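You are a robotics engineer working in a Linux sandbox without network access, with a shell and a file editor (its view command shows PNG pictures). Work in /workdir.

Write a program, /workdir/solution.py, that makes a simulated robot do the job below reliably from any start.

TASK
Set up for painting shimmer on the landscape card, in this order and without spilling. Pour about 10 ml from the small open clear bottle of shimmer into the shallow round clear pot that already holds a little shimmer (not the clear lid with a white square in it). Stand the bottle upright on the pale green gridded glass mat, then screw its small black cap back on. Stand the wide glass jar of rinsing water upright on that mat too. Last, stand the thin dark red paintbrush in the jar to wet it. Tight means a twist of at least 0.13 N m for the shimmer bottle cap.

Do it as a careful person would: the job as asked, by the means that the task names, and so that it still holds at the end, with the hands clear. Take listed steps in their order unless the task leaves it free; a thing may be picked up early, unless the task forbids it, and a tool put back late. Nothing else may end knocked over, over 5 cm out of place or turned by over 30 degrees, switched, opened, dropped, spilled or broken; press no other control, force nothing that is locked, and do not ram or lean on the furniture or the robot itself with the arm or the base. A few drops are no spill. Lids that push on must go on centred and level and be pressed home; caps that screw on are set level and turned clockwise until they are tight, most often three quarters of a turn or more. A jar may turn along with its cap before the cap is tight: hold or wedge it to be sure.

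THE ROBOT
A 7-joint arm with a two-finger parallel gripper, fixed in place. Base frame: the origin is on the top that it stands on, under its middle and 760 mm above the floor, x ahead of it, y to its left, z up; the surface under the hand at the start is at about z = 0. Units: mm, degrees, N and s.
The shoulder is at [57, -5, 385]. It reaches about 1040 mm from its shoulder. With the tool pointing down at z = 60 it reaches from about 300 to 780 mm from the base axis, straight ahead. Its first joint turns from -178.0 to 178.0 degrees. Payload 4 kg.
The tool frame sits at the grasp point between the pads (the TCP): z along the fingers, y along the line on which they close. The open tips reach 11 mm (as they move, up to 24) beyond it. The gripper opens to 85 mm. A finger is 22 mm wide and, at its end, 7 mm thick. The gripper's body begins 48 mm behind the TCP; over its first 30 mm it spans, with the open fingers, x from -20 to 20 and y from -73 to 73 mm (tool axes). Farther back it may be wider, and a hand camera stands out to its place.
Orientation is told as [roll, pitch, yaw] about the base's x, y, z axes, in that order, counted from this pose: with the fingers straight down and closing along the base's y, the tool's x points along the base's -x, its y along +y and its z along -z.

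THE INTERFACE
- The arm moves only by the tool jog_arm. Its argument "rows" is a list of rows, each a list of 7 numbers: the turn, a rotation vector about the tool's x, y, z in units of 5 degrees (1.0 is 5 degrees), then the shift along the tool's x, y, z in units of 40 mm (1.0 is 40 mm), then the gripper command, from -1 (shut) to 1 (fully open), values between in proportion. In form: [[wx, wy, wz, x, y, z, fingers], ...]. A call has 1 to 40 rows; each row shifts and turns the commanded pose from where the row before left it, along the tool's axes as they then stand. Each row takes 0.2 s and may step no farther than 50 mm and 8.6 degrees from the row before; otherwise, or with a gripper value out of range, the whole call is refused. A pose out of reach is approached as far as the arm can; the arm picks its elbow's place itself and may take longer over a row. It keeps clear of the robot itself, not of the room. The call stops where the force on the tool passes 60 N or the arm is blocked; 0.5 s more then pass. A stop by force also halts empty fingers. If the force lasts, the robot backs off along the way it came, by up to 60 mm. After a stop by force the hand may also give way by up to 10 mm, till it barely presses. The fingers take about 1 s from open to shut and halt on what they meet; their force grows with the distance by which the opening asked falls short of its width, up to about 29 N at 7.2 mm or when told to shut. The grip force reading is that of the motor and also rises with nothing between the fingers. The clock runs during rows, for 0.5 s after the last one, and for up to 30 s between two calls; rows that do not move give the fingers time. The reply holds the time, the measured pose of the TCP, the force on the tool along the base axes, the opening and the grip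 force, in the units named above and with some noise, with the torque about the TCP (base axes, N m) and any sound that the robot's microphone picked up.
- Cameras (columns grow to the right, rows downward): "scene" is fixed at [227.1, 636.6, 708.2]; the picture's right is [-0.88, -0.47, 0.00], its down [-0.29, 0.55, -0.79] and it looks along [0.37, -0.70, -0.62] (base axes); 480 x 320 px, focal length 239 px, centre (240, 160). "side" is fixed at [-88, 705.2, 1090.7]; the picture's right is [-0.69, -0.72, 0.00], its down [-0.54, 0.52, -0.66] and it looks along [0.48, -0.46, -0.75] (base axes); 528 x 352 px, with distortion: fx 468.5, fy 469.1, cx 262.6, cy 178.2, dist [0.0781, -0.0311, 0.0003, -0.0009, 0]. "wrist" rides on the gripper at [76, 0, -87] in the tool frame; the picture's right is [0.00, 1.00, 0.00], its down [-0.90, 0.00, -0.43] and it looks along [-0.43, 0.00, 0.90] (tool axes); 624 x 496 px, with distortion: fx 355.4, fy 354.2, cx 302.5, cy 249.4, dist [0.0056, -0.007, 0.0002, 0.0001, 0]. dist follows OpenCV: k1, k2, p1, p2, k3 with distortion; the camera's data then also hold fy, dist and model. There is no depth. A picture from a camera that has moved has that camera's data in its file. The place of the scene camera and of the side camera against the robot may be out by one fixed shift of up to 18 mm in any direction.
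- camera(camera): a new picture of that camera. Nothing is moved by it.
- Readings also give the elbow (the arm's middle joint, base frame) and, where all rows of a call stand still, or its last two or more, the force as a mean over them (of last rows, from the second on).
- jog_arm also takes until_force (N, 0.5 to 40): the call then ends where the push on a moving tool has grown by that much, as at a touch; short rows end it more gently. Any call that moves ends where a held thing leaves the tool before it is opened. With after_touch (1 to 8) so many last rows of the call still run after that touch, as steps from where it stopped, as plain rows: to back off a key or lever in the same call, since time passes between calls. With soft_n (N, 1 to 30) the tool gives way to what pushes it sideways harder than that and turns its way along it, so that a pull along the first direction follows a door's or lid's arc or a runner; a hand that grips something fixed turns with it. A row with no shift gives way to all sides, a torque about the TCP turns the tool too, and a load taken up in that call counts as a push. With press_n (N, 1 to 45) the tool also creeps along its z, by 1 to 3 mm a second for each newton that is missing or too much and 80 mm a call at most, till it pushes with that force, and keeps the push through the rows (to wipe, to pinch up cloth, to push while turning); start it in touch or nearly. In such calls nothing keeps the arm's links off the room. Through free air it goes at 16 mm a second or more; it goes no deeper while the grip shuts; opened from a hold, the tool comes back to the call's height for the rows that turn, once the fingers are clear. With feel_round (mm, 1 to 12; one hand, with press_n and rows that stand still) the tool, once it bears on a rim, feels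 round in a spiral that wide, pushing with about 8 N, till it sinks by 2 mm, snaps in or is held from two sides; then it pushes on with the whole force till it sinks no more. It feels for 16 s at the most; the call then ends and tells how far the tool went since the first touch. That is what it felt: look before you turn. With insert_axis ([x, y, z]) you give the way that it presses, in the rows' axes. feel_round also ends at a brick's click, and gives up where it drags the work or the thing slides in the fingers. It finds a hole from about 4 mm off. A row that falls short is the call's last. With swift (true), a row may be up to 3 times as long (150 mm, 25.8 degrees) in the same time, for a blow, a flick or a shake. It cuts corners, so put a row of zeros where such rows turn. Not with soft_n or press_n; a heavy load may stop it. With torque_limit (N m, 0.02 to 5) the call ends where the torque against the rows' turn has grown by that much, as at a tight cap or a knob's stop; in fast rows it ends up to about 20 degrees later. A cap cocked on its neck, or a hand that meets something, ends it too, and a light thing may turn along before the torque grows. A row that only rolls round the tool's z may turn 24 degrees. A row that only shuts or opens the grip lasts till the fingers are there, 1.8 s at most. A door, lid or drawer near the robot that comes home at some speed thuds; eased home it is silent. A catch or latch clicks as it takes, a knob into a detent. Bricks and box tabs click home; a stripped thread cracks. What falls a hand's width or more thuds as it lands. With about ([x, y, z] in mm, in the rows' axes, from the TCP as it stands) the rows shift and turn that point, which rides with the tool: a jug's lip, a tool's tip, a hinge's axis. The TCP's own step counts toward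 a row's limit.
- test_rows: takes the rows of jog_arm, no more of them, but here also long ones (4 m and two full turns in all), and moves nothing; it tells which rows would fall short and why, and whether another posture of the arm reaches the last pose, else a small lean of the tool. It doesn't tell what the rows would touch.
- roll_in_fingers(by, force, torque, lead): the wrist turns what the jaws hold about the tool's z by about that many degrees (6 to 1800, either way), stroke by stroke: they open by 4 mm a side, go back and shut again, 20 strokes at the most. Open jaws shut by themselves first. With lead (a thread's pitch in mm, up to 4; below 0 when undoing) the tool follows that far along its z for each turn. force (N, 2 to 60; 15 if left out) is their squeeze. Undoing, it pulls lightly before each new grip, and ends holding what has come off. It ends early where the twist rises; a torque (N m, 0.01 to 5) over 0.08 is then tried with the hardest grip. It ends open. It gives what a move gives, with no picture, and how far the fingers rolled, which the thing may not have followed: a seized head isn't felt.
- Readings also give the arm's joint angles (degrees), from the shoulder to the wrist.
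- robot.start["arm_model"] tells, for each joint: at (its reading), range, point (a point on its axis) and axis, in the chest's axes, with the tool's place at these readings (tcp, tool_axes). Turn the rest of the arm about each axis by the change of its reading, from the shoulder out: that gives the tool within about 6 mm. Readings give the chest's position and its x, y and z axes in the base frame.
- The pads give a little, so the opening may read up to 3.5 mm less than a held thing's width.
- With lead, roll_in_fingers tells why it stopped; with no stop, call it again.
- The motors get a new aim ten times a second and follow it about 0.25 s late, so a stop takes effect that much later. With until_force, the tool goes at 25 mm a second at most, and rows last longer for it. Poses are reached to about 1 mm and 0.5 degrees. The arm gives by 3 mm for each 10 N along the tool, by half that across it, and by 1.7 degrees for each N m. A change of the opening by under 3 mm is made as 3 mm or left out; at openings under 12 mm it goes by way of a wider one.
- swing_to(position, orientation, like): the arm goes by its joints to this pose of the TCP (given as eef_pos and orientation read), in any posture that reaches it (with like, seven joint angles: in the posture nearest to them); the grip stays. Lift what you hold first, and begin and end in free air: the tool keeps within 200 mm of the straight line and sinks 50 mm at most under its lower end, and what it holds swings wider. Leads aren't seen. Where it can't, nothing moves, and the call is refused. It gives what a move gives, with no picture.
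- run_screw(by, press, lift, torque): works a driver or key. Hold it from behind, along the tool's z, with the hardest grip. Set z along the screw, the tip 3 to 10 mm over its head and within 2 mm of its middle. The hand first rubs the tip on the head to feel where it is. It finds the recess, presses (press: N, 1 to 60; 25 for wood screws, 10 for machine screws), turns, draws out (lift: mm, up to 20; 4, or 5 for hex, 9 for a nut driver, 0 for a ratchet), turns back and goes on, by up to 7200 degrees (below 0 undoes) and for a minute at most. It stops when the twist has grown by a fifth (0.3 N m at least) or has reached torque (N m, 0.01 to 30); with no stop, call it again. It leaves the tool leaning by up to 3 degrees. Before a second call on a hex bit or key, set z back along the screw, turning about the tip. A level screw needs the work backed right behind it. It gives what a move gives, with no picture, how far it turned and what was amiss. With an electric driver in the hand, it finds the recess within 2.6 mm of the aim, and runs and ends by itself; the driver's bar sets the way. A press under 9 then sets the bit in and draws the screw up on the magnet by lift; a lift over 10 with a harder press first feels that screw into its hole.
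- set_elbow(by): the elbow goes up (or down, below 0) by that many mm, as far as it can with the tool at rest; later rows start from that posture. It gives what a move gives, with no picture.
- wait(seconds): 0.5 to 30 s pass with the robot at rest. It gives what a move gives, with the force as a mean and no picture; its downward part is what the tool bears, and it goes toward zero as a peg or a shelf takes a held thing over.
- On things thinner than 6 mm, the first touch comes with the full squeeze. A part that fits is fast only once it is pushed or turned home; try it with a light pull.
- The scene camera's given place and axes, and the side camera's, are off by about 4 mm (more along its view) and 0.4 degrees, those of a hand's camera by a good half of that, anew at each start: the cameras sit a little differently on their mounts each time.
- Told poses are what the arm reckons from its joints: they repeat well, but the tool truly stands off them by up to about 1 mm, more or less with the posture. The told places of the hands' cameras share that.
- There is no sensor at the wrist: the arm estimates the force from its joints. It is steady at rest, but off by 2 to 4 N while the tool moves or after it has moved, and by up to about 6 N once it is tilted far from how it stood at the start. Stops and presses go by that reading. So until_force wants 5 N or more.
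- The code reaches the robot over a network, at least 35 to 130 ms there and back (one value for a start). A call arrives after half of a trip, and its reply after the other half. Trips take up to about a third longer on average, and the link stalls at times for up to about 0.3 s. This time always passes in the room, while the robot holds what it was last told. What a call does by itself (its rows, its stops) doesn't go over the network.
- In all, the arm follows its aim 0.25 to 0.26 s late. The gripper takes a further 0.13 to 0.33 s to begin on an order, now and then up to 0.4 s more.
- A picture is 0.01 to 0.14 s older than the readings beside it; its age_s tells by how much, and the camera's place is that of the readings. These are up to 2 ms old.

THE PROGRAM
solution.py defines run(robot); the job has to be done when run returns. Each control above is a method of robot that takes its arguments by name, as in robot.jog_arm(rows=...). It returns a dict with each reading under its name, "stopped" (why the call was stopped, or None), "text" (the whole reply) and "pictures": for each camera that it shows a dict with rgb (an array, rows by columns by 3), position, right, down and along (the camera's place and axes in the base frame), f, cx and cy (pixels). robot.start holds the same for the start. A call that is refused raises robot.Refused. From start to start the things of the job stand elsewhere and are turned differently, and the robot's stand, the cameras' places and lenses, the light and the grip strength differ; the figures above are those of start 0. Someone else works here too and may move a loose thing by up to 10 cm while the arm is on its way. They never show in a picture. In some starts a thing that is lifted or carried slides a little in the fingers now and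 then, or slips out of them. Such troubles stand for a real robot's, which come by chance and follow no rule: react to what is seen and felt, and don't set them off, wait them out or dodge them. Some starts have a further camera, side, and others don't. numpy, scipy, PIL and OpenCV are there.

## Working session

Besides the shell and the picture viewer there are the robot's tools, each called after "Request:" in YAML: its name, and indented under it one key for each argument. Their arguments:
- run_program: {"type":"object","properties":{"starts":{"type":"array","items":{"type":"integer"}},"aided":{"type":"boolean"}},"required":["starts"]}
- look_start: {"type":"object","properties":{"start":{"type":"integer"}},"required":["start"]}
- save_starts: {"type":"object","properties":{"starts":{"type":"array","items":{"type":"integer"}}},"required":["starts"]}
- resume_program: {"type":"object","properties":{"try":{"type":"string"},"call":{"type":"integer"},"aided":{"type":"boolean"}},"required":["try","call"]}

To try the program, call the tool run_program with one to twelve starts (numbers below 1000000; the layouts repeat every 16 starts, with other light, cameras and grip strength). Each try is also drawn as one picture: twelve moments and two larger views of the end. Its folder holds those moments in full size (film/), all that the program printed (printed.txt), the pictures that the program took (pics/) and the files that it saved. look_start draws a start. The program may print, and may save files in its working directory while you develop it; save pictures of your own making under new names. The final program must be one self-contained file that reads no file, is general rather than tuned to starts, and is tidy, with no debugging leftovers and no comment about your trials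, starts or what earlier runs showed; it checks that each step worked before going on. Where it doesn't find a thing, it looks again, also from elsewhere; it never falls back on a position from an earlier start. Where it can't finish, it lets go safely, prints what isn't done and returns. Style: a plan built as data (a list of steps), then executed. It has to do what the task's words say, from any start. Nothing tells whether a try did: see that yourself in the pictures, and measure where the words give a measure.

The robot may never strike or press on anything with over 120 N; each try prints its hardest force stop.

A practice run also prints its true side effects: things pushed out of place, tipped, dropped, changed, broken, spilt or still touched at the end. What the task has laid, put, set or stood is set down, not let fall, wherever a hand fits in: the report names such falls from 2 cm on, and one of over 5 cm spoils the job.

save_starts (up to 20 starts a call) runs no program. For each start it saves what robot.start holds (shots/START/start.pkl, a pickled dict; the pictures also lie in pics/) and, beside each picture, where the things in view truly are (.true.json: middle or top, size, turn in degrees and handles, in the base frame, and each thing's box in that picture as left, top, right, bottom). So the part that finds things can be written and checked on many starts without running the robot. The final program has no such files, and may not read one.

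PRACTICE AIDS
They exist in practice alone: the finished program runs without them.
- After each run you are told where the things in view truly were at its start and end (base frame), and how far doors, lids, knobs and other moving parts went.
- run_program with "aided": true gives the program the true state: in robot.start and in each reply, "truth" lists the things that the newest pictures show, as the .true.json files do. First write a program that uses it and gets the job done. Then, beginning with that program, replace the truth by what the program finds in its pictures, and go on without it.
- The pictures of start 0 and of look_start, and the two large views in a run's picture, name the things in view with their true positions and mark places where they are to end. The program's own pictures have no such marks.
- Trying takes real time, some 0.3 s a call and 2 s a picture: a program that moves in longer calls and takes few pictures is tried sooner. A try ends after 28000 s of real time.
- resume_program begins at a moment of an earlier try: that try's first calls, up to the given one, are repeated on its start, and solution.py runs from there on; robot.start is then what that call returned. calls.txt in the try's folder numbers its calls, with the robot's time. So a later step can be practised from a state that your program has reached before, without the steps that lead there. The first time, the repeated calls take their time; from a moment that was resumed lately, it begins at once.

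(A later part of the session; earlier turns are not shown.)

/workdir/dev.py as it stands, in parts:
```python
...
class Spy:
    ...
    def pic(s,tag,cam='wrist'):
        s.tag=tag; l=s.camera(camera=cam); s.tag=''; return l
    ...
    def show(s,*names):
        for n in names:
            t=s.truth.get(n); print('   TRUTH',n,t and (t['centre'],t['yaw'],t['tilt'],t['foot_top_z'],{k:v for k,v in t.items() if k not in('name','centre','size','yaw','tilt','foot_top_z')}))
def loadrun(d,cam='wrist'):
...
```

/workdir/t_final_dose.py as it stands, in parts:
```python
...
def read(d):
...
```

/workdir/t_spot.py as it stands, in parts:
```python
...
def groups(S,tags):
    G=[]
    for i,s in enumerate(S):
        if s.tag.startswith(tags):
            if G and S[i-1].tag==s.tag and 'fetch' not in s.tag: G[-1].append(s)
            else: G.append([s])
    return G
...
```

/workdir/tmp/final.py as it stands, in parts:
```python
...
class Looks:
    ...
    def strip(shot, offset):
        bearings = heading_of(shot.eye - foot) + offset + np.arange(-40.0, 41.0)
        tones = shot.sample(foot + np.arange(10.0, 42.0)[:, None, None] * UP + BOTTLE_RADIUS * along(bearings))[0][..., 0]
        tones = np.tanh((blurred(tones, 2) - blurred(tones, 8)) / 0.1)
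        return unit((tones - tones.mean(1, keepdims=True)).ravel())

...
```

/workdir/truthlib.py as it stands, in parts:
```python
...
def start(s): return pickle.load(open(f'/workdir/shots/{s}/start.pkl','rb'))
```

Request:
run_program:
  starts: [300153,300051,300085,300068,300204,300221,300238,300255,300000,300017,300034,300187]
  aided: true

```text
start 300153: the program ran to its end; ended at 442 s after 239 calls; force stops 0; side effects: none; picture: runs/056_start300153/film.png
truly, at the start (base frame, mm): shimmer bottle middle [342.0, 511.0, 37.0], turned 94.0 degrees; clear shimmer pot middle [520.0, 210.0, 15.0], turned -48.0 degrees; glass craft mat middle [383.0, 290.0, 3.0], turned 0.0 degrees; rinsing jar middle [337.0, 646.0, 37.0], turned 95.0 degrees; fine red paintbrush middle [295.0, 243.0, 7.0], turned 47.0 degrees; shimmer bottle cap middle [500.0, 30.0, 7.0], turned 0.0 degrees; landscape card middle [438.0, 298.0, 7.0], turned -46.0 degrees
truly, at the end (base frame, mm): shimmer bottle middle [428.0, 156.0, 42.0], turned -78.0 degrees; clear shimmer pot middle [520.0, 210.0, 15.0], turned -48.0 degrees; glass craft mat middle [383.0, 290.0, 3.0], turned 0.0 degrees; rinsing jar middle [335.0, 406.0, 42.0], turned 93.0 degrees; fine red paintbrush middle [314.0, 421.0, 78.0], turned -34.0 degrees; shimmer bottle cap middle [428.0, 156.0, 75.0], turned -166.0 degrees; landscape card middle [438.0, 298.0, 7.0], turned -46.0 degrees; ochre pastel lid middle [123.0, 351.0, 12.0], turned 86.0 degrees; ochre pastel pan middle [123.0, 351.0, 7.0], turned 86.0 degrees; peach pastel lid middle [117.0, 442.0, 12.0], turned 103.0 degrees; peach pastel pan middle [117.0, 442.0, 7.0], turned 103.0 degrees; white mixing cup middle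 [415.0, 525.0, 20.0], turned 0.0 degrees; blue paintbrush middle [130.0, 523.0, 9.0], turned 0.0 degrees; white brush tray middle [130.0, 545.0, 7.0], turned 0.0 degrees; yellow paintbrush middle [130.0, 560.0, 8.0], turned 0.0 degrees; cloud stencil pack middle [624.0, 272.0, 4.0], turned 9.0 degrees
survey #34 79s; pour #98 203s; stand_bottle #118 64s; seat_cap #137 29s; screw_cap #179 82s; stand_jar #208 42s; wet_brush #239 49s

start 300051: the program ran to its end; ended at 629 s after 340 calls; force stops 0; side effects: none; picture: runs/056_start300051/film.png
truly, at the start (base frame, mm): shimmer bottle middle [489.0, 568.0, 37.0], turned 20.0 degrees; clear shimmer pot middle [508.0, 458.0, 15.0], turned 103.0 degrees; glass craft mat middle [383.0, 340.0, 3.0], turned 0.0 degrees; rinsing jar middle [306.0, 740.0, 37.0], turned 71.0 degrees; fine red paintbrush middle [292.0, 410.0, 7.0], turned -85.0 degrees; shimmer bottle cap middle [500.0, 80.0, 7.0], turned 0.0 degrees; landscape card middle [438.0, 348.0, 7.0], turned -46.0 degrees; cloud stencil pack middle [624.0, 322.0, 4.0], turned 9.0 degrees; red rubber stamp strip middle [644.0, 327.0, 2.0], turned -9.0 degrees
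truly, at the end (base frame, mm): shimmer bottle middle [419.0, 466.0, 42.0], turned -133.0 degrees; clear shimmer pot middle [508.0, 458.0, 15.0], turned 103.0 degrees; glass craft mat middle [383.0, 340.0, 3.0], turned 0.0 degrees; rinsing jar middle [357.0, 273.0, 42.0], turned 161.0 degrees; fine red paintbrush middle [333.0, 281.0, 78.0], turned -18.0 degrees; landscape card middle [438.0, 348.0, 7.0], turned -46.0 degrees; shimmer bottle cap middle [419.0, 466.0, 75.0], turned -104.0 degrees; cloud stencil pack middle [624.0, 322.0, 4.0], turned 9.0 degrees; red rubber stamp strip middle [644.0, 327.0, 2.0], turned -9.0 degrees; ochre pastel lid middle [123.0, 401.0, 12.0], turned 86.0 degrees; ochre pastel pan middle [123.0, 401.0, 7.0], turned 86.0 degrees; empty cellophane sleeve middle [51.0, 292.0, 1.0], its own corners [[26.0, 219.0, 0.0], [108.0, 239.0, 1.0], [76.0, 365.0, 2.0], [-6.0, 345.0, 2.0]], 100% lying open
survey #32 73s; Setback: the bottle has slid in the fingers.; Setback: the bottle has slid in the fingers.; pour #208 415s; stand_bottle #208 0s; seat_cap #231 35s; screw_cap #271 87s; stand_jar #304 77s; wet_brush #340 74s

start 300085: the program ran to its end; ended at 723 s after 398 calls; force stops 0; side effects: water jar tipped; spilled 103 ml or g; something was spilt; picture: runs/056_start300085/film.png
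truly, at the start (base frame, mm): shimmer bottle middle [619.0, 683.0, 37.0], turned -116.0 degrees; clear shimmer pot middle [190.0, 441.0, 15.0], turned -158.0 degrees; glass craft mat middle [283.0, 390.0, 3.0], turned 0.0 degrees; rinsing jar middle [209.0, 777.0, 37.0], turned -61.0 degrees; fine red paintbrush middle [235.0, 261.0, 7.0], turned -147.0 degrees; shimmer bottle cap middle [400.0, 130.0, 7.0], turned 0.0 degrees; red rubber stamp strip middle [544.0, 377.0, 2.0], turned -9.0 degrees; cloud stencil pack middle [524.0, 372.0, 4.0], turned 9.0 degrees; landscape card middle [338.0, 398.0, 7.0], turned -46.0 degrees; navy card middle [720.0, 290.0, 0.0], turned 86.0 degrees
truly, at the end (base frame, mm): shimmer bottle middle [261.0, 497.0, 42.0], turned 153.0 degrees; clear shimmer pot middle [190.0, 441.0, 15.0], turned -158.0 degrees; glass craft mat middle [283.0, 390.0, 3.0], turned 0.0 degrees; rinsing jar middle [125.0, 575.0, 38.0], turned -16.0 degrees; fine red paintbrush middle [235.0, 261.0, 7.0], turned -147.0 degrees; landscape card middle [317.0, 391.0, 7.0], turned -37.0 degrees; shimmer bottle cap middle [261.0, 497.0, 75.0], turned -168.0 degrees; cloud stencil pack middle [524.0, 372.0, 4.0], turned 9.0 degrees; red rubber stamp strip middle [544.0, 377.0, 2.0], turned -9.0 degrees
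survey #32 74s; Setback: the bottle has slid in the fingers.; Setback: the bottle has slid in the fingers.; pour #212 455s; stand_bottle #212 0s; seat_cap #238 54s; screw_cap #278 106s; Setback: the rinsing jar is not to be seen in its place.; Setback: the rinsing jar is not firmly in the fingers.; FAILED stand the jar on the mat #398 Trouble('the rinsing jar is not in sight')

start 300068: the program ran to its end; ended at 615 s after 334 calls; force stops 0; side effects: none; picture: runs/056_start300068/film.png
truly, at the start (base frame, mm): shimmer bottle middle [578.0, 170.0, 37.0], turned 7.0 degrees; clear shimmer pot middle [379.0, 509.0, 15.0], turned -153.0 degrees; glass craft mat middle [290.0, 467.0, 3.0], turned -90.0 degrees; rinsing jar middle [574.0, 527.0, 37.0], turned -142.0 degrees; fine red paintbrush middle [317.0, 598.0, 7.0], turned 176.0 degrees; clear pot lid middle [435.0, 217.0, 5.0], turned 136.0 degrees; cloud stencil pack middle [272.0, 226.0, 4.0], turned -81.0 degrees; small glaze swatch middle [434.0, 214.0, 3.0], turned -62.0 degrees; red rubber stamp strip middle [277.0, 206.0, 2.0], turned -99.0 degrees; landscape card middle [298.0, 412.0, 7.0], turned -136.0 degrees; white mixing cup middle [525.0, 435.0, 20.0], turned -90.0 degrees; bead jar lid middle [675.0, 230.0, 44.0], turned -90.0 degrees; small bead dish middle [665.0, 320.0, 12.0], turned -90.0 degrees; bead jar middle [675.0, 230.0, 23.0], turned -90.0 degrees; navy card middle [190.0, 30.0, 0.0], turned -4.0 degrees
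truly, at the end (base frame, mm): shimmer bottle middle [425.0, 431.0, 42.0], turned -161.0 degrees; clear shimmer pot middle [379.0, 509.0, 15.0], turned -153.0 degrees; glass craft mat middle [290.0, 467.0, 3.0], turned -90.0 degrees; rinsing jar middle [222.0, 492.0, 42.0], turned -142.0 degrees; fine red paintbrush middle [246.0, 486.0, 78.0], turned 163.0 degrees; landscape card middle [298.0, 412.0, 7.0], turned -136.0 degrees; shimmer bottle cap middle [425.0, 431.0, 75.0], turned 131.0 degrees; cloud stencil pack middle [272.0, 226.0, 4.0], turned -81.0 degrees; red rubber stamp strip middle [277.0, 206.0, 2.0], turned -99.0 degrees; ochre pastel lid middle [351.0, 727.0, 12.0], turned -4.0 degrees; ochre pastel pan middle [351.0, 727.0, 7.0], turned -4.0 degrees; empty cellophane sleeve middle [242.0, 799.0, 1.0], its own corners [[169.0, 824.0, 0.0], [189.0, 742.0, 1.0], [315.0, 774.0, 2.0], [295.0, 856.0, 2.0]], 100% lying open
survey #32 57s; Setback: the bottle has slid in the fingers.; Setback: the bottle has slid in the fingers.; pour #205 429s; stand_bottle #205 0s; seat_cap #231 44s; screw_cap #271 95s; stand_jar #299 328s; wet_brush #334 68s

start 300204: the program ran to its end; ended at 515 s after 287 calls; force stops 0; side effects: none; picture: runs/056_start300204/film.png
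truly, at the start (base frame, mm): shimmer bottle middle [429.0, 623.0, 37.0], turned 34.0 degrees; clear shimmer pot middle [466.0, 473.0, 15.0], turned 53.0 degrees; glass craft mat middle [333.0, 390.0, 3.0], turned 0.0 degrees; rinsing jar middle [261.0, 733.0, 37.0], turned 116.0 degrees; fine red paintbrush middle [384.0, 230.0, 7.0], turned 10.0 degrees; landscape card middle [388.0, 398.0, 7.0], turned -46.0 degrees; cloud stencil pack middle [574.0, 372.0, 4.0], turned 9.0 degrees; red rubber stamp strip middle [594.0, 377.0, 2.0], turned -9.0 degrees; shimmer bottle cap middle [450.0, 130.0, 7.0], turned 0.0 degrees
truly, at the end (base frame, mm): shimmer bottle middle [364.0, 517.0, 42.0], turned 113.0 degrees; clear shimmer pot middle [466.0, 473.0, 15.0], turned 53.0 degrees; glass craft mat middle [333.0, 390.0, 3.0], turned 0.0 degrees; rinsing jar middle [222.0, 507.0, 42.0], turned 115.0 degrees; fine red paintbrush middle [206.0, 526.0, 78.0], turned -46.0 degrees; ochre pastel lid middle [73.0, 451.0, 12.0], turned 86.0 degrees; peach pastel lid middle [67.0, 542.0, 12.0], turned 103.0 degrees; ochre pastel pan middle [73.0, 451.0, 7.0], turned 86.0 degrees; peach pastel pan middle [67.0, 542.0, 7.0], turned 103.0 degrees; blue paintbrush middle [80.0, 623.0, 9.0], turned 0.0 degrees; white brush tray middle [80.0, 645.0, 7.0], turned 0.0 degrees; shimmer bottle cap middle [364.0, 517.0, 75.0], turned -48.0 degrees; yellow paintbrush middle [80.0, 660.0, 8.0], turned 0.0 degrees; empty cellophane sleeve middle [1.0, 342.0, 1.0], its own corners [[-24.0, 269.0, 0.0], [58.0, 289.0, 1.0], [26.0, 415.0, 2.0], [-56.0, 395.0, 2.0]], 100% lying open; sealed leaf stamp pack middle [110.0, 808.0, 390.0], turned 0.0 degrees; brush pot middle [140.0, 765.0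, 48.0], turned 0.0 degrees
survey #32 73s; pour #142 332s; stand_bottle #142 0s; seat_cap #163 33s; screw_cap #205 83s; stand_jar #233 46s; Setback: the red paintbrush is not firmly in the fingers.; wet_brush #287 102s

start 300221: the program ran to its end; ended at 444 s after 223 calls; force stops 0; side effects: none; picture: runs/056_start300221/film.png
truly, at the start (base frame, mm): shimmer bottle middle [351.0, 575.0, 37.0], turned 0.0 degrees; clear shimmer pot middle [511.0, 258.0, 15.0], turned -168.0 degrees; glass craft mat middle [383.0, 340.0, 3.0], turned 0.0 degrees; rinsing jar middle [297.0, 700.0, 37.0], turned -174.0 degrees; fine red paintbrush middle [486.0, 172.0, 7.0], turned -176.0 degrees; ochre pastel lid middle [123.0, 401.0, 12.0], turned 86.0 degrees; ochre pastel pan middle [123.0, 401.0, 7.0], turned 86.0 degrees; peach pastel lid middle [117.0, 492.0, 12.0], turned 103.0 degrees; peach pastel pan middle [117.0, 492.0, 7.0], turned 103.0 degrees; landscape card middle [438.0, 348.0, 7.0], turned -46.0 degrees; sealed leaf stamp pack middle [160.0, 758.0, 390.0], turned 0.0 degrees; blue paintbrush middle [130.0, 573.0, 9.0], turned 0.0 degrees; empty cellophane sleeve middle [51.0, 292.0, 1.0], its own corners [[26.0, 219.0, 0.0], [108.0, 239.0, 1.0], [76.0, 365.0, 2.0], [-6.0, 345.0, 2.0]], 100% lying open; white mixing cup middle [415.0, 575.0, 20.0], turned 0.0 degrees; white brush tray middle [130.0, 595.0, 7.0], turned 0.0 degrees; yellow paintbrush middle [130.0, 610.0, 8.0], turned 0.0 degrees
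truly, at the end (base frame, mm): shimmer bottle middle [390.0, 253.0, 42.0], turned 124.0 degrees; clear shimmer pot middle [511.0, 258.0, 15.0], turned -168.0 degrees; glass craft mat middle [383.0, 340.0, 3.0], turned 0.0 degrees; rinsing jar middle [296.0, 456.0, 42.0], turned -134.0 degrees; fine red paintbrush middle [281.0, 477.0, 78.0], turned -56.0 degrees; peach pastel lid middle [117.0, 492.0, 12.0], turned 103.0 degrees; ochre pastel lid middle [123.0, 401.0, 12.0], turned 86.0 degrees; peach pastel pan middle [117.0, 492.0, 7.0], turned 103.0 degrees; ochre pastel pan middle [123.0, 401.0, 7.0], turned 86.0 degrees; blue paintbrush middle [130.0, 573.0, 9.0], turned 0.0 degrees; white brush tray middle [130.0, 595.0, 7.0], turned 0.0 degrees; yellow paintbrush middle [130.0, 610.0, 8.0], turned 0.0 degrees; sealed leaf stamp pack middle [160.0, 758.0, 390.0], turned 0.0 degrees; brush pot middle [190.0, 715.0, 48.0], turned 0.0 degrees; shimmer bottle cap middle [390.0, 253.0, 75.0], turned -162.0 degrees; empty cellophane sleeve middle [51.0, 292.0, 1.0], its own corners [[26.0, 219.0, 0.0], [108.0, 239.0, 1.0], [76.0, 365.0, 2.0], [-6.0, 345.0, 2.0]], 100% lying open
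survey #34 86s; pour #95 194s; stand_bottle #95 0s; seat_cap #118 36s; screw_cap #160 97s; stand_jar #188 48s; wet_brush #223 129s

start 300238: the program ran to its end; ended at 504 s after 271 calls; force stops 0; side effects: none; picture: runs/056_start300238/film.png
truly, at the start (base frame, mm): shimmer bottle middle [734.0, 473.0, 37.0], turned 56.0 degrees; clear shimmer pot middle [524.0, 395.0, 15.0], turned 10.0 degrees; glass craft mat middle [383.0, 290.0, 3.0], turned 0.0 degrees; rinsing jar middle [296.0, 540.0, 37.0], turned 88.0 degrees; fine red paintbrush middle [294.0, 207.0, 7.0], turned -105.0 degrees; peach pastel lid middle [117.0, 442.0, 12.0], turned 103.0 degrees; peach pastel pan middle [117.0, 442.0, 7.0], turned 103.0 degrees; ochre pastel lid middle [123.0, 351.0, 12.0], turned 86.0 degrees; ochre pastel pan middle [123.0, 351.0, 7.0], turned 86.0 degrees; sealed leaf stamp pack middle [160.0, 708.0, 390.0], turned 0.0 degrees; blue paintbrush middle [130.0, 523.0, 9.0], turned 0.0 degrees; black ink pad lid middle [-50.0, 535.0, 14.0], turned 3.0 degrees; white brush tray middle [130.0, 545.0, 7.0], turned 0.0 degrees; yellow paintbrush middle [130.0, 560.0, 8.0], turned 0.0 degrees; blank card middle [-75.0, 390.0, 0.0], turned 88.0 degrees; black ink pad middle [-50.0, 535.0, 8.0], turned 3.0 degrees
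truly, at the end (base frame, mm): shimmer bottle middle [442.0, 417.0, 42.0], turned -29.0 degrees; clear shimmer pot middle [524.0, 395.0, 15.0], turned 10.0 degrees; glass craft mat middle [383.0, 290.0, 3.0], turned 0.0 degrees; rinsing jar middle [297.0, 407.0, 42.0], turned 87.0 degrees; fine red paintbrush middle [287.0, 431.0, 78.0], turned -60.0 degrees; peach pastel lid middle [117.0, 442.0, 12.0], turned 103.0 degrees; ochre pastel lid middle [123.0, 351.0, 12.0], turned 86.0 degrees; peach pastel pan middle [117.0, 442.0, 7.0], turned 103.0 degrees; ochre pastel pan middle [123.0, 351.0, 7.0], turned 86.0 degrees; blue paintbrush middle [130.0, 523.0, 9.0], turned 0.0 degrees; white brush tray middle [130.0, 545.0, 7.0], turned 0.0 degrees; yellow paintbrush middle [130.0, 560.0, 8.0], turned 0.0 degrees; shimmer bottle cap middle [442.0, 417.0, 75.0], turned -101.0 degrees; sealed leaf stamp pack middle [160.0, 708.0, 390.0], turned 0.0 degrees; brush pot middle [190.0, 665.0, 48.0], turned 0.0 degrees; white mixing cup middle [415.0, 525.0, 20.0], turned 0.0 degrees
survey #34 76s; pour #143 381s; stand_bottle #143 0s; seat_cap #166 35s; screw_cap #208 85s; stand_jar #236 44s; wet_brush #271 70s

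start 300255: the program ran to its end; ended at 488 s after 270 calls; force stops 0; side effects: none; picture: runs/056_start300255/film.png
truly, at the start (base frame, mm): shimmer bottle middle [557.0, 630.0, 37.0], turned 43.0 degrees; clear shimmer pot middle [550.0, 260.0, 15.0], turned -97.0 degrees; glass craft mat middle [433.0, 390.0, 3.0], turned 0.0 degrees; rinsing jar middle [355.0, 741.0, 37.0], turned -5.0 degrees; fine red paintbrush middle [366.0, 339.0, 7.0], turned 172.0 degrees; ochre pastel lid middle [173.0, 451.0, 12.0], turned 86.0 degrees; ochre pastel pan middle [173.0, 451.0, 7.0], turned 86.0 degrees; landscape card middle [488.0, 398.0, 7.0], turned -46.0 degrees; empty cellophane sleeve middle [101.0, 342.0, 1.0], its own corners [[76.0, 269.0, 0.0], [158.0, 289.0, 1.0], [126.0, 415.0, 2.0], [44.0, 395.0, 2.0]], 100% lying open; peach pastel lid middle [167.0, 542.0, 12.0], turned 103.0 degrees; peach pastel pan middle [167.0, 542.0, 7.0], turned 103.0 degrees; blue paintbrush middle [180.0, 623.0, 9.0], turned 0.0 degrees; white mixing cup middle [465.0, 625.0, 20.0], turned 0.0 degrees; white brush tray middle [180.0, 645.0, 7.0], turned 0.0 degrees; yellow paintbrush middle [180.0, 660.0, 8.0], turned 0.0 degrees; shimmer bottle cap middle [550.0, 130.0, 7.0], turned 0.0 degrees
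truly, at the end (base frame, mm): shimmer bottle middle [463.0, 256.0, 42.0], turned 127.0 degrees; clear shimmer pot middle [550.0, 260.0, 15.0], turned -97.0 degrees; glass craft mat middle [433.0, 390.0, 3.0], turned 0.0 degrees; rinsing jar middle [356.0, 508.0, 42.0], turned 35.0 degrees; fine red paintbrush middle [377.0, 522.0, 78.0], turned -150.0 degrees; ochre pastel lid middle [173.0, 451.0, 12.0], turned 86.0 degrees; ochre pastel pan middle [173.0, 451.0, 7.0], turned 86.0 degrees; peach pastel lid middle [167.0, 542.0, 12.0], turned 103.0 degrees; peach pastel pan middle [167.0, 542.0, 7.0], turned 103.0 degrees; blue paintbrush middle [180.0, 623.0, 9.0], turned 0.0 degrees; white brush tray middle [180.0, 645.0, 7.0], turned 0.0 degrees; yellow paintbrush middle [180.0, 660.0, 8.0], turned 0.0 degrees; empty cellophane sleeve middle [101.0, 342.0, 1.0], its own corners [[76.0, 269.0, 0.0], [158.0, 289.0, 1.0], [126.0, 415.0, 2.0], [44.0, 395.0, 2.0]], 100% lying open; landscape card middle [488.0, 398.0, 7.0], turned -46.0 degrees; shimmer bottle cap middle [463.0, 256.0, 75.0], turned -127.0 degrees; white mixing cup middle [465.0, 625.0, 20.0], turned 0.0 degrees
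survey #36 94s; pour #146 335s; stand_bottle #146 0s; seat_cap #165 30s; screw_cap #207 93s; stand_jar #238 60s; wet_brush #270 67s

start 300000: the program ran to its end; ended at 618 s after 330 calls; force stops 0; side effects: none; picture: runs/056_start300000/film.png
truly, at the start (base frame, mm): shimmer bottle middle [727.0, 102.0, 37.0], turned 4.0 degrees; clear shimmer pot middle [464.0, 205.0, 15.0], turned 30.0 degrees; glass craft mat middle [370.0, 111.0, 3.0], turned -45.0 degrees; rinsing jar middle [632.0, 445.0, 37.0], turned -133.0 degrees; fine red paintbrush middle [279.0, 144.0, 7.0], turned 4.0 degrees; sealed leaf stamp pack middle [508.0, 564.0, 390.0], turned -45.0 degrees; peach pastel lid middle [289.0, 406.0, 12.0], turned 58.0 degrees; peach pastel pan middle [289.0, 406.0, 7.0], turned 58.0 degrees; blue paintbrush middle [356.0, 455.0, 9.0], turned -45.0 degrees; white brush tray middle [371.0, 470.0, 7.0], turned -45.0 degrees; yellow paintbrush middle [382.0, 481.0, 8.0], turned -45.0 degrees; ochre pastel lid middle [229.0, 338.0, 12.0], turned 41.0 degrees; ochre pastel pan middle [229.0, 338.0, 7.0], turned 41.0 degrees; brush pot middle [499.0, 513.0, 48.0], turned -45.0 degrees; black ink pad lid middle [237.0, 590.0, 14.0], turned -42.0 degrees; black ink pad middle [237.0, 590.0, 8.0], turned -42.0 degrees
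truly, at the end (base frame, mm): shimmer bottle middle [387.0, 244.0, 42.0], turned -79.0 degrees; clear shimmer pot middle [464.0, 205.0, 15.0], turned 30.0 degrees; glass craft mat middle [370.0, 111.0, 3.0], turned -45.0 degrees; rinsing jar middle [530.0, 119.0, 42.0], turned -174.0 degrees; fine red paintbrush middle [548.0, 101.0, 78.0], turned 135.0 degrees; landscape card middle [415.0, 78.0, 7.0], turned -91.0 degrees; cloud stencil pack middle [527.0, -72.0, 4.0], turned -36.0 degrees; red rubber stamp strip middle [545.0, -83.0, 2.0], turned -54.0 degrees; clear pot lid middle [649.0, 37.0, 5.0], turned -179.0 degrees; small glaze swatch middle [650.0, 34.0, 3.0], turned -17.0 degrees; shimmer bottle cap middle [387.0, 244.0, 75.0], turned 147.0 degrees; white mixing cup middle [559.0, 255.0, 20.0], turned -45.0 degrees; navy card middle [608.0, -269.0, 0.0], turned 41.0 degrees; bead jar lid middle [810.0, 216.0, 44.0], turned -45.0 degrees; small bead dish middle [739.0, 272.0, 12.0], turned -45.0 degrees; with love foam sticker middle [647.0, 336.0, 1.0], turned -42.0 degrees
survey #34 65s; pour #193 401s; stand_bottle #193 0s; seat_cap #219 57s; screw_cap #261 88s; stand_jar #294 142s; wet_brush #329 79s

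start 300017: the program ran to its end; ended at 644 s after 362 calls; force stops 0; side effects: none; picture: runs/056_start300017/film.png
truly, at the start (base frame, mm): shimmer bottle middle [549.0, 626.0, 37.0], turned -102.0 degrees; clear shimmer pot middle [468.0, 452.0, 15.0], turned 110.0 degrees; glass craft mat middle [333.0, 390.0, 3.0], turned 0.0 degrees; rinsing jar middle [285.0, 735.0, 37.0], turned 109.0 degrees; fine red paintbrush middle [211.0, 419.0, 7.0], turned 65.0 degrees; shimmer bottle cap middle [450.0, 130.0, 7.0], turned 0.0 degrees; cloud stencil pack middle [574.0, 372.0, 4.0], turned 9.0 degrees; red rubber stamp strip middle [594.0, 377.0, 2.0], turned -9.0 degrees; landscape card middle [388.0, 398.0, 7.0], turned -46.0 degrees; navy card middle [770.0, 290.0, 0.0], turned 86.0 degrees
truly, at the end (base frame, mm): shimmer bottle middle [361.0, 517.0, 42.0], turned 147.0 degrees; clear shimmer pot middle [468.0, 452.0, 15.0], turned 110.0 degrees; glass craft mat middle [333.0, 390.0, 3.0], turned 0.0 degrees; rinsing jar middle [311.0, 318.0, 42.0], turned 19.0 degrees; fine red paintbrush middle [336.0, 315.0, 78.0], turned 173.0 degrees; landscape card middle [388.0, 398.0, 7.0], turned -46.0 degrees; shimmer bottle cap middle [361.0, 517.0, 75.0], turned -15.0 degrees; cloud stencil pack middle [574.0, 372.0, 4.0], turned 9.0 degrees; red rubber stamp strip middle [594.0, 377.0, 2.0], turned -9.0 degrees; ochre pastel lid middle [73.0, 451.0, 12.0], turned 86.0 degrees; ochre pastel pan middle [73.0, 451.0, 7.0], turned 86.0 degrees; empty cellophane sleeve middle [1.0, 342.0, 1.0], its own corners [[-24.0, 269.0, 0.0], [58.0, 289.0, 1.0], [26.0, 415.0, 2.0], [-56.0, 395.0, 2.0]], 100% lying open
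survey #34 66s; Setback: the bottle has slid in the fingers.; Setback: the bottle has slid in the fingers.; pour #206 412s; stand_bottle #206 0s; seat_cap #227 35s; screw_cap #271 96s; stand_jar #302 335s; Setback: the red paintbrush is not firmly in the fingers.; wet_brush #362 103s

start 300034: the program ran to its end; ended at 485 s after 241 calls; force stops 0; side effects: none; picture: runs/056_start300034/film.png
truly, at the start (base frame, mm): shimmer bottle middle [594.0, 583.0, 37.0], turned 79.0 degrees; clear shimmer pot middle [299.0, 437.0, 15.0], turned 49.0 degrees; glass craft mat middle [383.0, 290.0, 3.0], turned 0.0 degrees; rinsing jar middle [307.0, 658.0, 37.0], turned 72.0 degrees; fine red paintbrush middle [318.0, 165.0, 7.0], turned 170.0 degrees; sealed leaf stamp pack middle [160.0, 708.0, 390.0], turned 0.0 degrees; peach pastel lid middle [117.0, 442.0, 12.0], turned 103.0 degrees; peach pastel pan middle [117.0, 442.0, 7.0], turned 103.0 degrees; blue paintbrush middle [130.0, 523.0, 9.0], turned 0.0 degrees; yellow paintbrush middle [130.0, 560.0, 8.0], turned 0.0 degrees; white brush tray middle [130.0, 545.0, 7.0], turned 0.0 degrees; black ink pad lid middle [-50.0, 535.0, 14.0], turned 3.0 degrees; ochre pastel lid middle [123.0, 351.0, 12.0], turned 86.0 degrees; ochre pastel pan middle [123.0, 351.0, 7.0], turned 86.0 degrees; black ink pad middle [-50.0, 535.0, 8.0], turned 3.0 degrees; brush pot middle [190.0, 665.0, 48.0], turned 0.0 degrees
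truly, at the end (base frame, mm): shimmer bottle middle [481.0, 419.0, 42.0], turned -44.0 degrees; clear shimmer pot middle [299.0, 437.0, 15.0], turned 49.0 degrees; glass craft mat middle [383.0, 290.0, 3.0], turned 0.0 degrees; rinsing jar middle [285.0, 335.0, 42.0], turned 72.0 degrees; fine red paintbrush middle [310.0, 334.0, 78.0], turned 176.0 degrees; landscape card middle [438.0, 298.0, 7.0], turned -46.0 degrees; ochre pastel lid middle [123.0, 351.0, 12.0], turned 86.0 degrees; ochre pastel pan middle [123.0, 351.0, 7.0], turned 86.0 degrees; shimmer bottle cap middle [481.0, 419.0, 75.0], turned -108.0 degrees; empty cellophane sleeve middle [51.0, 242.0, 1.0], its own corners [[26.0, 169.0, 0.0], [108.0, 189.0, 1.0], [76.0, 315.0, 2.0], [-6.0, 295.0, 2.0]], 100% lying open; peach pastel lid middle [117.0, 442.0, 12.0], turned 103.0 degrees; peach pastel pan middle [117.0, 442.0, 7.0], turned 103.0 degrees; white mixing cup middle [414.0, 525.0, 20.0], turned -1.0 degrees; blue paintbrush middle [130.0, 523.0, 9.0], turned 0.0 degrees; cloud stencil pack middle [624.0, 272.0, 4.0], turned 9.0 degrees; white brush tray middle [130.0, 545.0, 7.0], turned 0.0 degrees
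survey #34 83s; pour #92 178s; stand_bottle #114 38s; seat_cap #133 33s; screw_cap #173 77s; stand_jar #205 124s; wet_brush #241 66s

start 300187: the program ran to its end; ended at 526 s after 277 calls; force stops 0; side effects: none; picture: runs/056_start300187/film.png
truly, at the start (base frame, mm): shimmer bottle middle [475.0, 560.0, 37.0], turned 8.0 degrees; clear shimmer pot middle [143.0, 409.0, 15.0], turned 157.0 degrees; glass craft mat middle [283.0, 290.0, 3.0], turned 0.0 degrees; rinsing jar middle [214.0, 607.0, 37.0], turned -158.0 degrees; fine red paintbrush middle [226.0, 191.0, 7.0], turned 148.0 degrees; cloud stencil pack middle [524.0, 272.0, 4.0], turned 9.0 degrees; red rubber stamp strip middle [544.0, 277.0, 2.0], turned -9.0 degrees; landscape card middle [338.0, 298.0, 7.0], turned -46.0 degrees; clear pot lid middle [533.0, 435.0, 5.0], turned -134.0 degrees; small glaze swatch middle [536.0, 434.0, 3.0], turned 28.0 degrees
truly, at the end (base frame, mm): shimmer bottle middle [231.0, 390.0, 42.0], turned -64.0 degrees; clear shimmer pot middle [143.0, 409.0, 15.0], turned 157.0 degrees; glass craft mat middle [283.0, 290.0, 3.0], turned 0.0 degrees; rinsing jar middle [393.0, 407.0, 42.0], turned -157.0 degrees; fine red paintbrush middle [416.0, 417.0, 78.0], turned -159.0 degrees; shimmer bottle cap middle [231.0, 390.0, 75.0], turned 72.0 degrees; landscape card middle [338.0, 298.0, 7.0], turned -46.0 degrees; cloud stencil pack middle [524.0, 272.0, 4.0], turned 9.0 degrees; red rubber stamp strip middle [544.0, 277.0, 2.0], turned -9.0 degrees; clear pot lid middle [533.0, 435.0, 5.0], turned -134.0 degrees; small glaze swatch middle [536.0, 434.0, 3.0], turned 28.0 degrees; white mixing cup middle [315.0, 525.0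, 20.0], turned 0.0 degrees; with love foam sticker middle [320.0, 645.0, 1.0], turned 3.0 degrees; ochre pastel lid middle [23.0, 351.0, 12.0], turned 86.0 degrees; ochre pastel pan middle [23.0, 351.0, 7.0], turned 86.0 degrees; small bead dish middle [430.0, 665.0, 12.0], turned 0.0 degrees
survey #32 46s; pour #141 349s; stand_bottle #141 0s; seat_cap #171 53s; screw_cap #211 78s; stand_jar #245 325s; wet_brush #277 46s
```

```bash
cd /workdir && awk '/^#27[89] /,/^#345 /' runs/056_start300085/log.txt | grep -v "test_rows" | sed -E 's/ M \[[^]]*\]//; s/ q \[[^]]*\]//' | cut -c1-230 | tail -75
```

```text
#278 camera wrist screw_cap/bottle:close_views
  SPOT bottle 30 ok [0.8] [1.3 0.2]
#280 jog_arm  19 t 527.6 [197.6, 732.1, 185.9] [0.0, -25.2, 76.1] F [1.9, -0.1, 0.8] gap 84.9 0.1
#281 camera wrist stand_jar/jar:close_views
#283 jog_arm  21 t 532.7 [289.7, 669.6, 118.5] [0.1, 50.8, -54.2] F [1.5, -2.7, 2.8] gap 84.9 0.1
#284 camera wrist stand_jar/jar:close_views
  SPOT jar 30 ok [0.56, 0.17] [0.4 1.5]
  PLAN rinsing jar 15 s
#285 jog_arm  10 t 544.0 [106.1, 525.7, 363.4] [0.3, 50.6, -54.1] F [0.5, -2.0, -0.9] gap 84.9 0.1
#286 swing_to  0 t 550.5 [188.2, 498.7, 306.4] [0.2, -35.0, 109.1] F [1.6, -1.2, -0.4] gap 84.9 0.1
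#288 jog_arm  9 t 553.0 [225.0, 732.1, 122.0] [0.2, -35.0, 109.1] F [2.2, -2.3, 0.1] gap 84.9 0.0
#289 camera wrist stand_jar:reach_for
  SPOT jar 8 MISS [0.21] [0.4 1.5]
Setback: the rinsing jar is not to be seen in its place.
#290 wait {'seconds': 1} 0 t 554.9 [225.3, 731.9, 122.0] [0.2, -35.0, 109.1] F [1.6, -1.9, -0.4] gap 84.9 0.0 mean force: [1.6, -1.82, -0.39]
#291 jog_arm  1 t 555.7 [225.3, 731.9, 122.0] [0.2, -35.0, 109.1] F [1.5, -1.8, -0.4] gap 84.9 0.1 mean force: [1.57, -1.84, -0.39]
#292 jog_arm  6 t 557.5 [242.2, 685.3, 192.4] [0.1, -35.0, 109.1] F [0.4, -0.2, -1.4] gap 84.9 0.1
#293 jog_arm  1 t 558.3 [241.9, 685.7, 191.8] [0.2, -35.0, 109.1] F [0.2, -0.3, -1.0] gap 84.9 0.1 mean force: [0.24, -0.34, -0.98]
#295 jog_arm  7 t 560.4 [197.3, 732.6, 185.8] [0.0, -25.4, 75.7] F [-0.2, 0.2, -0.3] gap 84.9 0.1
#296 camera wrist stand_jar/jar:close_views
#298 jog_arm  9 t 563.1 [237.0, 739.9, 186.0] [-0.1, -25.3, 126.1] F [-0.4, -2.0, 1.1] gap 84.9 0.1
#299 camera wrist stand_jar/jar:close_views
  SPOT jar 30 ok [0.56, 0.16] [0.1 1.8]
  PLAN rinsing jar 16 s
#301 jog_arm  6 t 573.7 [225.1, 732.5, 122.3] [-0.3, -34.9, 109.3] F [2.4, -1.7, -0.6] gap 84.9 0.1
#302 camera wrist stand_jar:reach_for
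  SPOT jar 8 MISS [0.22] [0.1 1.8]
#303 jog_arm  1 t 574.6 [225.3, 732.4, 122.7] [-0.3, -34.9, 109.4] F [2.1, -1.8, -0.8] gap 84.9 0.0 mean force: [1.97, -1.87, -0.98]
#304 jog_arm  2 t 576.4 [214.9, 765.9, 74.7] [-0.3, -34.9, 109.4] F [1.0, -2.3, 0.2] gap 84.9 0.0
#305 jog_arm {'until_force': 10} 6 t 578.2 [208.9, 778.9, 53.6] [-0.3, -34.8, 109.3] F [0.3, 0.7, 0.4] gap 84.9 0.1
#306 jog_arm  1 t 580.1 [209.0, 779.2, 53.8] [0.1, -35.0, 109.2] F [1.4, 0.0, 0.0] gap 69.7 33.4 mean force: [1.28, -0.04, 0.09]
#308 jog_arm  6 t 584.6 [209.7, 779.4, 83.8] [0.0, -34.9, 109.2] F [0.1, -1.8, -2.5] gap 69.7 33.1
#309 jog_arm  26 t 590.3 [151.6, 523.0, 83.7] [-0.1, -35.2, 109.1] F [2.1, 0.9, -0.2] gap 63.2 30.2 mean force: [1.79, 0.69, -0.23]
Setback: the rinsing jar is not firmly in the fingers.
#310 wait {'seconds': 1} 0 t 592.0 [151.5, 523.1, 83.7] [-0.1, -35.2, 109.1] F [1.8, 0.7, -0.5] gap 63.2 30.2 mean force: [1.91, 0.71, -0.38]
#311 jog_arm {'until_force': 6} 28 t 593.6 [151.0, 522.2, 73.8] [0.1, -34.9, 109.1] F [1.4, -1.4, -1.1] gap 63.2 29.8 stopped in row 5: the force on the tool changed by as much as was asked; the commanded pose now lies on the row'
#312 jog_arm {'until_force': 10} 40 t 597.8 [151.9, 523.0, 56.1] [0.1, -35.1, 109.1] F [2.5, -2.6, 2.2] gap 62.8 27.6 stopped in row 18: the force on the tool changed by as much as was asked; the commanded pose now lies on the row
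#313 jog_arm {'until_force': 6} 19 t 599.2 [152.1, 522.9, 56.2] [0.1, -35.1, 109.1] F [2.9, -2.6, 2.3] gap 62.8 27.2 stopped in row 3: the force on the tool changed by as much as was asked; the commanded pose now lies on the row's
#314 jog_arm {'until_force': 10} 38 t 600.9 [151.7, 522.8, 56.1] [0.0, -35.5, 109.2] F [2.6, -2.8, 1.5] gap 62.8 27.5 stopped in row 6: the force on the tool changed by as much as was asked; the commanded pose now lies on the row'
#315 jog_arm  1 t 602.1 [151.7, 522.7, 56.0] [0.0, -35.5, 109.3] F [2.6, -2.2, 0.8] gap 85.1 0.1 mean force: [2.7, -2.24, 0.91]
#316 jog_arm  6 t 603.9 [167.5, 476.6, 125.9] [0.0, -35.2, 109.1] F [1.9, 0.3, -0.1] gap 85.1 0.1
#317 jog_arm  1 t 604.7 [167.5, 476.8, 125.5] [0.0, -35.1, 109.1] F [1.9, 0.4, -0.2] gap 85.1 0.1 mean force: [2.0, 0.41, -0.14]
#319 jog_arm  16 t 608.7 [104.2, 514.9, 191.2] [0.1, -25.1, 10.8] F [3.1, 0.7, 2.4] gap 85.1 0.0
#320 camera wrist stand_jar/jar:close_views
#322 jog_arm  15 t 612.6 [168.8, 478.3, 191.0] [0.0, -25.2, 110.5] F [1.5, -1.7, 0.3] gap 85.1 0.1
#323 camera wrist stand_jar/jar:close_views
  SPOT jar 30 MISS [0.16, 0.15] [ 26.7 -52.2]
  SPOT jar 130.0 MISS [0.19, 0.17] [ 26.7 -52.2]
#325 jog_arm  15 t 616.9 [116.9, 517.1, 236.7] [-0.1, -9.3, 10.0] F [1.8, -0.3, -1.5] gap 85.1 0.1
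#326 camera wrist stand_jar/jar:views
#328 jog_arm  20 t 621.8 [181.7, 506.3, 237.2] [-0.1, -9.6, 150.0] F [-1.5, -1.4, 1.9] gap 85.1 0.0
#329 camera wrist stand_jar/jar:views
  SPOT jar 260.0 MISS [0.2, 0.14] [ 26.7 -52.2]
#331 jog_arm  11 t 625.1 [141.2, 463.4, 302.3] [0.0, -9.1, 79.9] F [1.4, 0.8, 1.1] gap 85.1 0.1
#332 camera wrist stand_jar/jar:views
#333 jog_arm  5 t 626.9 [254.4, 379.2, 253.8] [0.3, -9.2, 80.0] F [-0.5, 0.1, 0.8] gap 85.1 0.1
#334 swing_to  0 t 635.9 [219.7, 335.8, 253.7] [-0.2, -9.4, -150.2] F [-0.3, 0.9, -0.5] gap 85.1 0.1
#336 jog_arm  7 t 638.0 [203.1, 553.5, 301.9] [0.2, -9.5, -149.8] F [0.6, -1.5, 1.3] gap 85.1 0.2
#337 camera wrist stand_jar/jar:views
  SPOT jar 260.0 MISS [0.22, 0.2] [ 26.7 -52.2]
#339 jog_arm  18 t 642.7 [241.0, 412.7, 304.1] [0.0, -7.4, -27.3] F [0.7, -0.5, 2.4] gap 85.1 0.1
#340 camera wrist stand_jar/jar:views
#342 jog_arm  16 t 646.7 [285.1, 391.7, 210.9] [-0.1, -2.4, 82.6] F [-0.3, -1.2, 1.8] gap 85.1 0.2
#343 camera wrist stand_jar/jar:views
#344 jog_arm  3 t 648.1 [248.6, 343.5, 250.1] [-0.3, -2.6, 82.5] F [0.6, -0.1, 1.9] gap 85.1 0.0
#345 swing_to  0 t 659.7 [218.1, 340.6, 251.9] [-0.2, -7.4, -167.3] F [-1.2, 0.0, -0.1] gap 85.1 0.1
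```

```bash
cd /workdir && for d in runs/056_start*; do echo "${d:14}: $(grep -E 'NOTE level' $d/log.txt | awk '{printf "%s ", $5}')"; done
```

```text
300000: 0.0 8.43 8.73 9.81 
300017: 0.0 0.19 7.39 7.4 9.23 
300034: 0.0 8.9 
300051: 0.0 0.02 -0.07 7.75 10.01 
300068: 0.0 0.6 0.19 8.65 10.84 
300085: 0.0 -0.08 0.06 8.33 9.0 
300153: 0.0 9.06 
300187: 0.0 7.69 11.67 
300204: 0.0 7.97 10.7 
300221: 0.0 8.96 
300238: 0.0 7.66 9.36 
300255: 0.0 7.17 10.09 
```

```bash
cd /workdir && sed -n '305,316p' runs/056_start300085/calls.txt && cat > solution.py <<'E'
import sys
sys.path.insert(0,'/workdir')
from aided import *
def run(robot):
    r=Spy(robot)
    for c in robot.start['pictures'] or ('wrist','scene'): pass
    r.pic('a'); r.show('rinsing jar'); r.pic('b','scene')
E
```

```text
305 578.2 s jog_arm
306 580.1 s jog_arm
307 582.0 s test_rows
308 584.6 s jog_arm
309 590.3 s jog_arm
310 592.0 s wait
311 593.6 s jog_arm
312 597.8 s jog_arm
313 599.2 s jog_arm
314 600.9 s jog_arm
315 602.1 s jog_arm
316 603.9 s jog_arm
```

Request:
resume_program:
  try: "056_start300085"
  call: 310
  aided: true

```text
start 300085: the program ran to its end; ended at 592 s after 2 calls; force stops 0; side effects: water jar tipped; spilled 20 ml or g; water jar is still touched; something was spilt; picture: runs/057_start300085/film.png
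truly, at the start (base frame, mm): shimmer bottle middle [619.0, 683.0, 37.0], turned -116.0 degrees; clear shimmer pot middle [190.0, 441.0, 15.0], turned -158.0 degrees; glass craft mat middle [283.0, 390.0, 3.0], turned 0.0 degrees; rinsing jar middle [209.0, 777.0, 37.0], turned -61.0 degrees; fine red paintbrush middle [235.0, 261.0, 7.0], turned -147.0 degrees; shimmer bottle cap middle [400.0, 130.0, 7.0], turned 0.0 degrees; red rubber stamp strip middle [544.0, 377.0, 2.0], turned -9.0 degrees; cloud stencil pack middle [524.0, 372.0, 4.0], turned 9.0 degrees; landscape card middle [338.0, 398.0, 7.0], turned -46.0 degrees; navy card middle [720.0, 290.0, 0.0], turned 86.0 degrees
truly, at the end (base frame, mm): shimmer bottle middle [261.0, 497.0, 42.0], turned 153.0 degrees; clear shimmer pot middle [190.0, 441.0, 15.0], turned -158.0 degrees; glass craft mat middle [283.0, 390.0, 3.0], turned 0.0 degrees; rinsing jar middle [136.0, 562.0, 51.0], turned -74.0 degrees; fine red paintbrush middle [235.0, 261.0, 7.0], turned -147.0 degrees; shimmer bottle cap middle [261.0, 497.0, 75.0], turned -168.0 degrees; peach pastel lid middle [17.0, 542.0, 12.0], turned 103.0 degrees; peach pastel pan middle [17.0, 542.0, 7.0], turned 103.0 degrees; ochre pastel lid middle [23.0, 451.0, 12.0], turned 86.0 degrees; ochre pastel pan middle [23.0, 451.0, 7.0], turned 86.0 degrees; blue paintbrush middle [24.0, 624.0, 9.0], turned -1.0 degrees; white brush tray middle [23.0, 646.0, 7.0], turned -1.0 degrees; white mixing cup middle [315.0, 625.0, 20.0], turned 0.0 degrees; yellow paintbrush middle [24.0, 661.0, 8.0], turned -1.0 degrees; landscape card middle [317.0, 391.0, 7.0], turned -37.0 degrees; brush pot middle [90.0, 765.0, 48.0], turned 0.0 degrees
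#1 camera wrist a
   TRUTH rinsing jar ([136.0, 562.0, 51.0], -74.0, 58, [0.0, 102.0], {})
#2 camera scene b
```

```bash
cd /workdir && python - <<'E'
import cv2,numpy as np,glob
a=cv2.imread(sorted(glob.glob('runs/057_start300085/pics/*wrist.png'))[-1])
from dev import *
L=[x for x in loadrun('runs/056_start300085') if x['n'] in(281,302)]
ims=[x['pic']['rgb'][...,::-1] for x in L]+[a]
h=min(i.shape[0] for i in ims)
cv2.imwrite('tmp/m.png',(255*(np.hstack([i[:h] for i in ims])/255.)**.7).astype(np.uint8))
for x in L: print(x['n'],{k:(v['centre'],v['size']) for k,v in x['T'].items() if 'tray' in k or 'cup' in k or 'jar' in k})
E
```

```text
281 {'rinsing jar': ([209.0, 777.0, 37.0], [70.0, 70.0, 74.0]), 'white mixing cup': ([315.0, 625.0, 20.0], [50.0, 49.0, 40.0]), 'white brush tray': ([30.0, 645.0, 7.0], [235.0, 85.0, 14.0])}
302 {'rinsing jar': ([209.0, 777.0, 37.0], [70.0, 70.0, 74.0]), 'white mixing cup': ([315.0, 625.0, 20.0], [50.0, 49.0, 40.0]), 'white brush tray': ([30.0, 645.0, 7.0], [235.0, 85.0, 14.0])}
```

View /workdir/tmp/m.png

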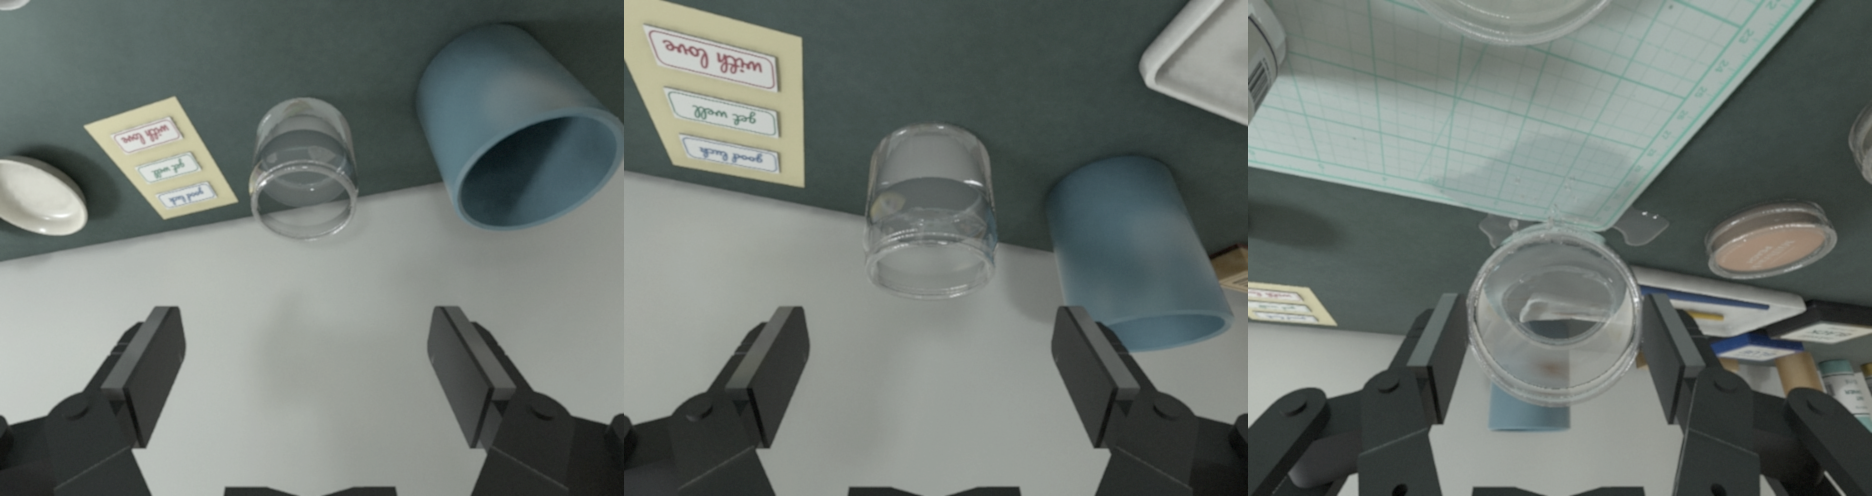

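```bash
cd /workdir && python - <<'E'
import glob,re,numpy as np
for f in sorted(glob.glob('runs/0[2-5]*_start*/log.txt')):
    L=open(f).read().split('\n'); last=0
    for i,l in enumerate(L):
        if 'HELD shimmer bottle' in l:
            m=re.search(r'\[(.*)\] (\S+) (\S+)',l); v=np.array(m.group(1).split(),float); n=np.linalg.norm(v)
            if n>8 and last<=8: print(f[5:-8],l.strip())
            last=n
        if l.startswith('Setback') and ('jar is not firmly' in l or 'bottle is not firmly' in l or 'left the tool' in l):
            p=[x for x in L[max(0,i-3):i] if x.startswith('#') and 'gap' in x]
            g=re.search(r'gap (\S+) (\S+)',p[-1]).groups() if p else ''
            pp=[re.search(r'gap (\S+)',x).group(1) for x in L[max(0,i-8):i] if x.startswith('#') and 'gap' in x]
            print(f[5:-8],l[9:50],g,pp[-3:],re.search(r'\[[^]]*\]',p[-1]).group(0) if p else '')
E
grep -h "Setback" runs/035_start15012/printed.txt; grep -l "not firmly\|left the tool" runs/0[345]*/printed.txt | xargs grep -H "jar is not firmly\|bottle is not firmly" | cut -c1-120
```

```text
025_start7 HELD shimmer bottle [-6.4  0.1 -6.1] 2 0
029_start12 HELD shimmer bottle [-8.4  0.4  6.5] 1 0
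029_start15 the arm did not get through (stopped in r ('13.2', '0.0') ['84.0', '84.0', '13.2'] [467.0, 256.2, 106.1]
029_start2 HELD shimmer bottle [-10.9   0.3   8.2] 1 0
029_start9 the arm did not get through (stopped in r ('50.4', '1.4') ['76.4', '76.7', '50.4'] [429.8, 173.6, 105.8]
034_start16006 the arm did not get through (stopped in r ('0.0', '26.3') ['4.4', '4.4', '0.0'] [304.3, 317.8, 78.0]
034_start80010 the arm did not get through (stopped in r ('49.7', '1.5') ['85.1', '68.8', '49.7'] [270.1, 642.9, 106.0]
034_start8005 HELD shimmer bottle [-11.3  -0.1   8. ] 1 0
056_start300017 HELD shimmer bottle [-11.8  -0.3   7.4] 1 0.2
056_start300017 HELD shimmer bottle [-12.2   0.5   7.7] 3 0.1
056_start300085 HELD shimmer bottle [-22.2   0.1   4.5] 15 0.2
056_start300085 the rinsing jar is not firmly in the fing ('63.2', '30.2') ['69.7', '69.7', '63.2'] [151.6, 523.0, 83.7]
runs/043_start200068/printed.txt:Setback: the rinsing jar is not firmly in the fingers.
runs/043_start200170/printed.txt:Setback: the shimmer bottle is not firmly in the fingers.
runs/056_start300085/printed.txt:survey #32 74s; Setback: the bottle has slid in the fingers.; Setback: the bottle has s
```

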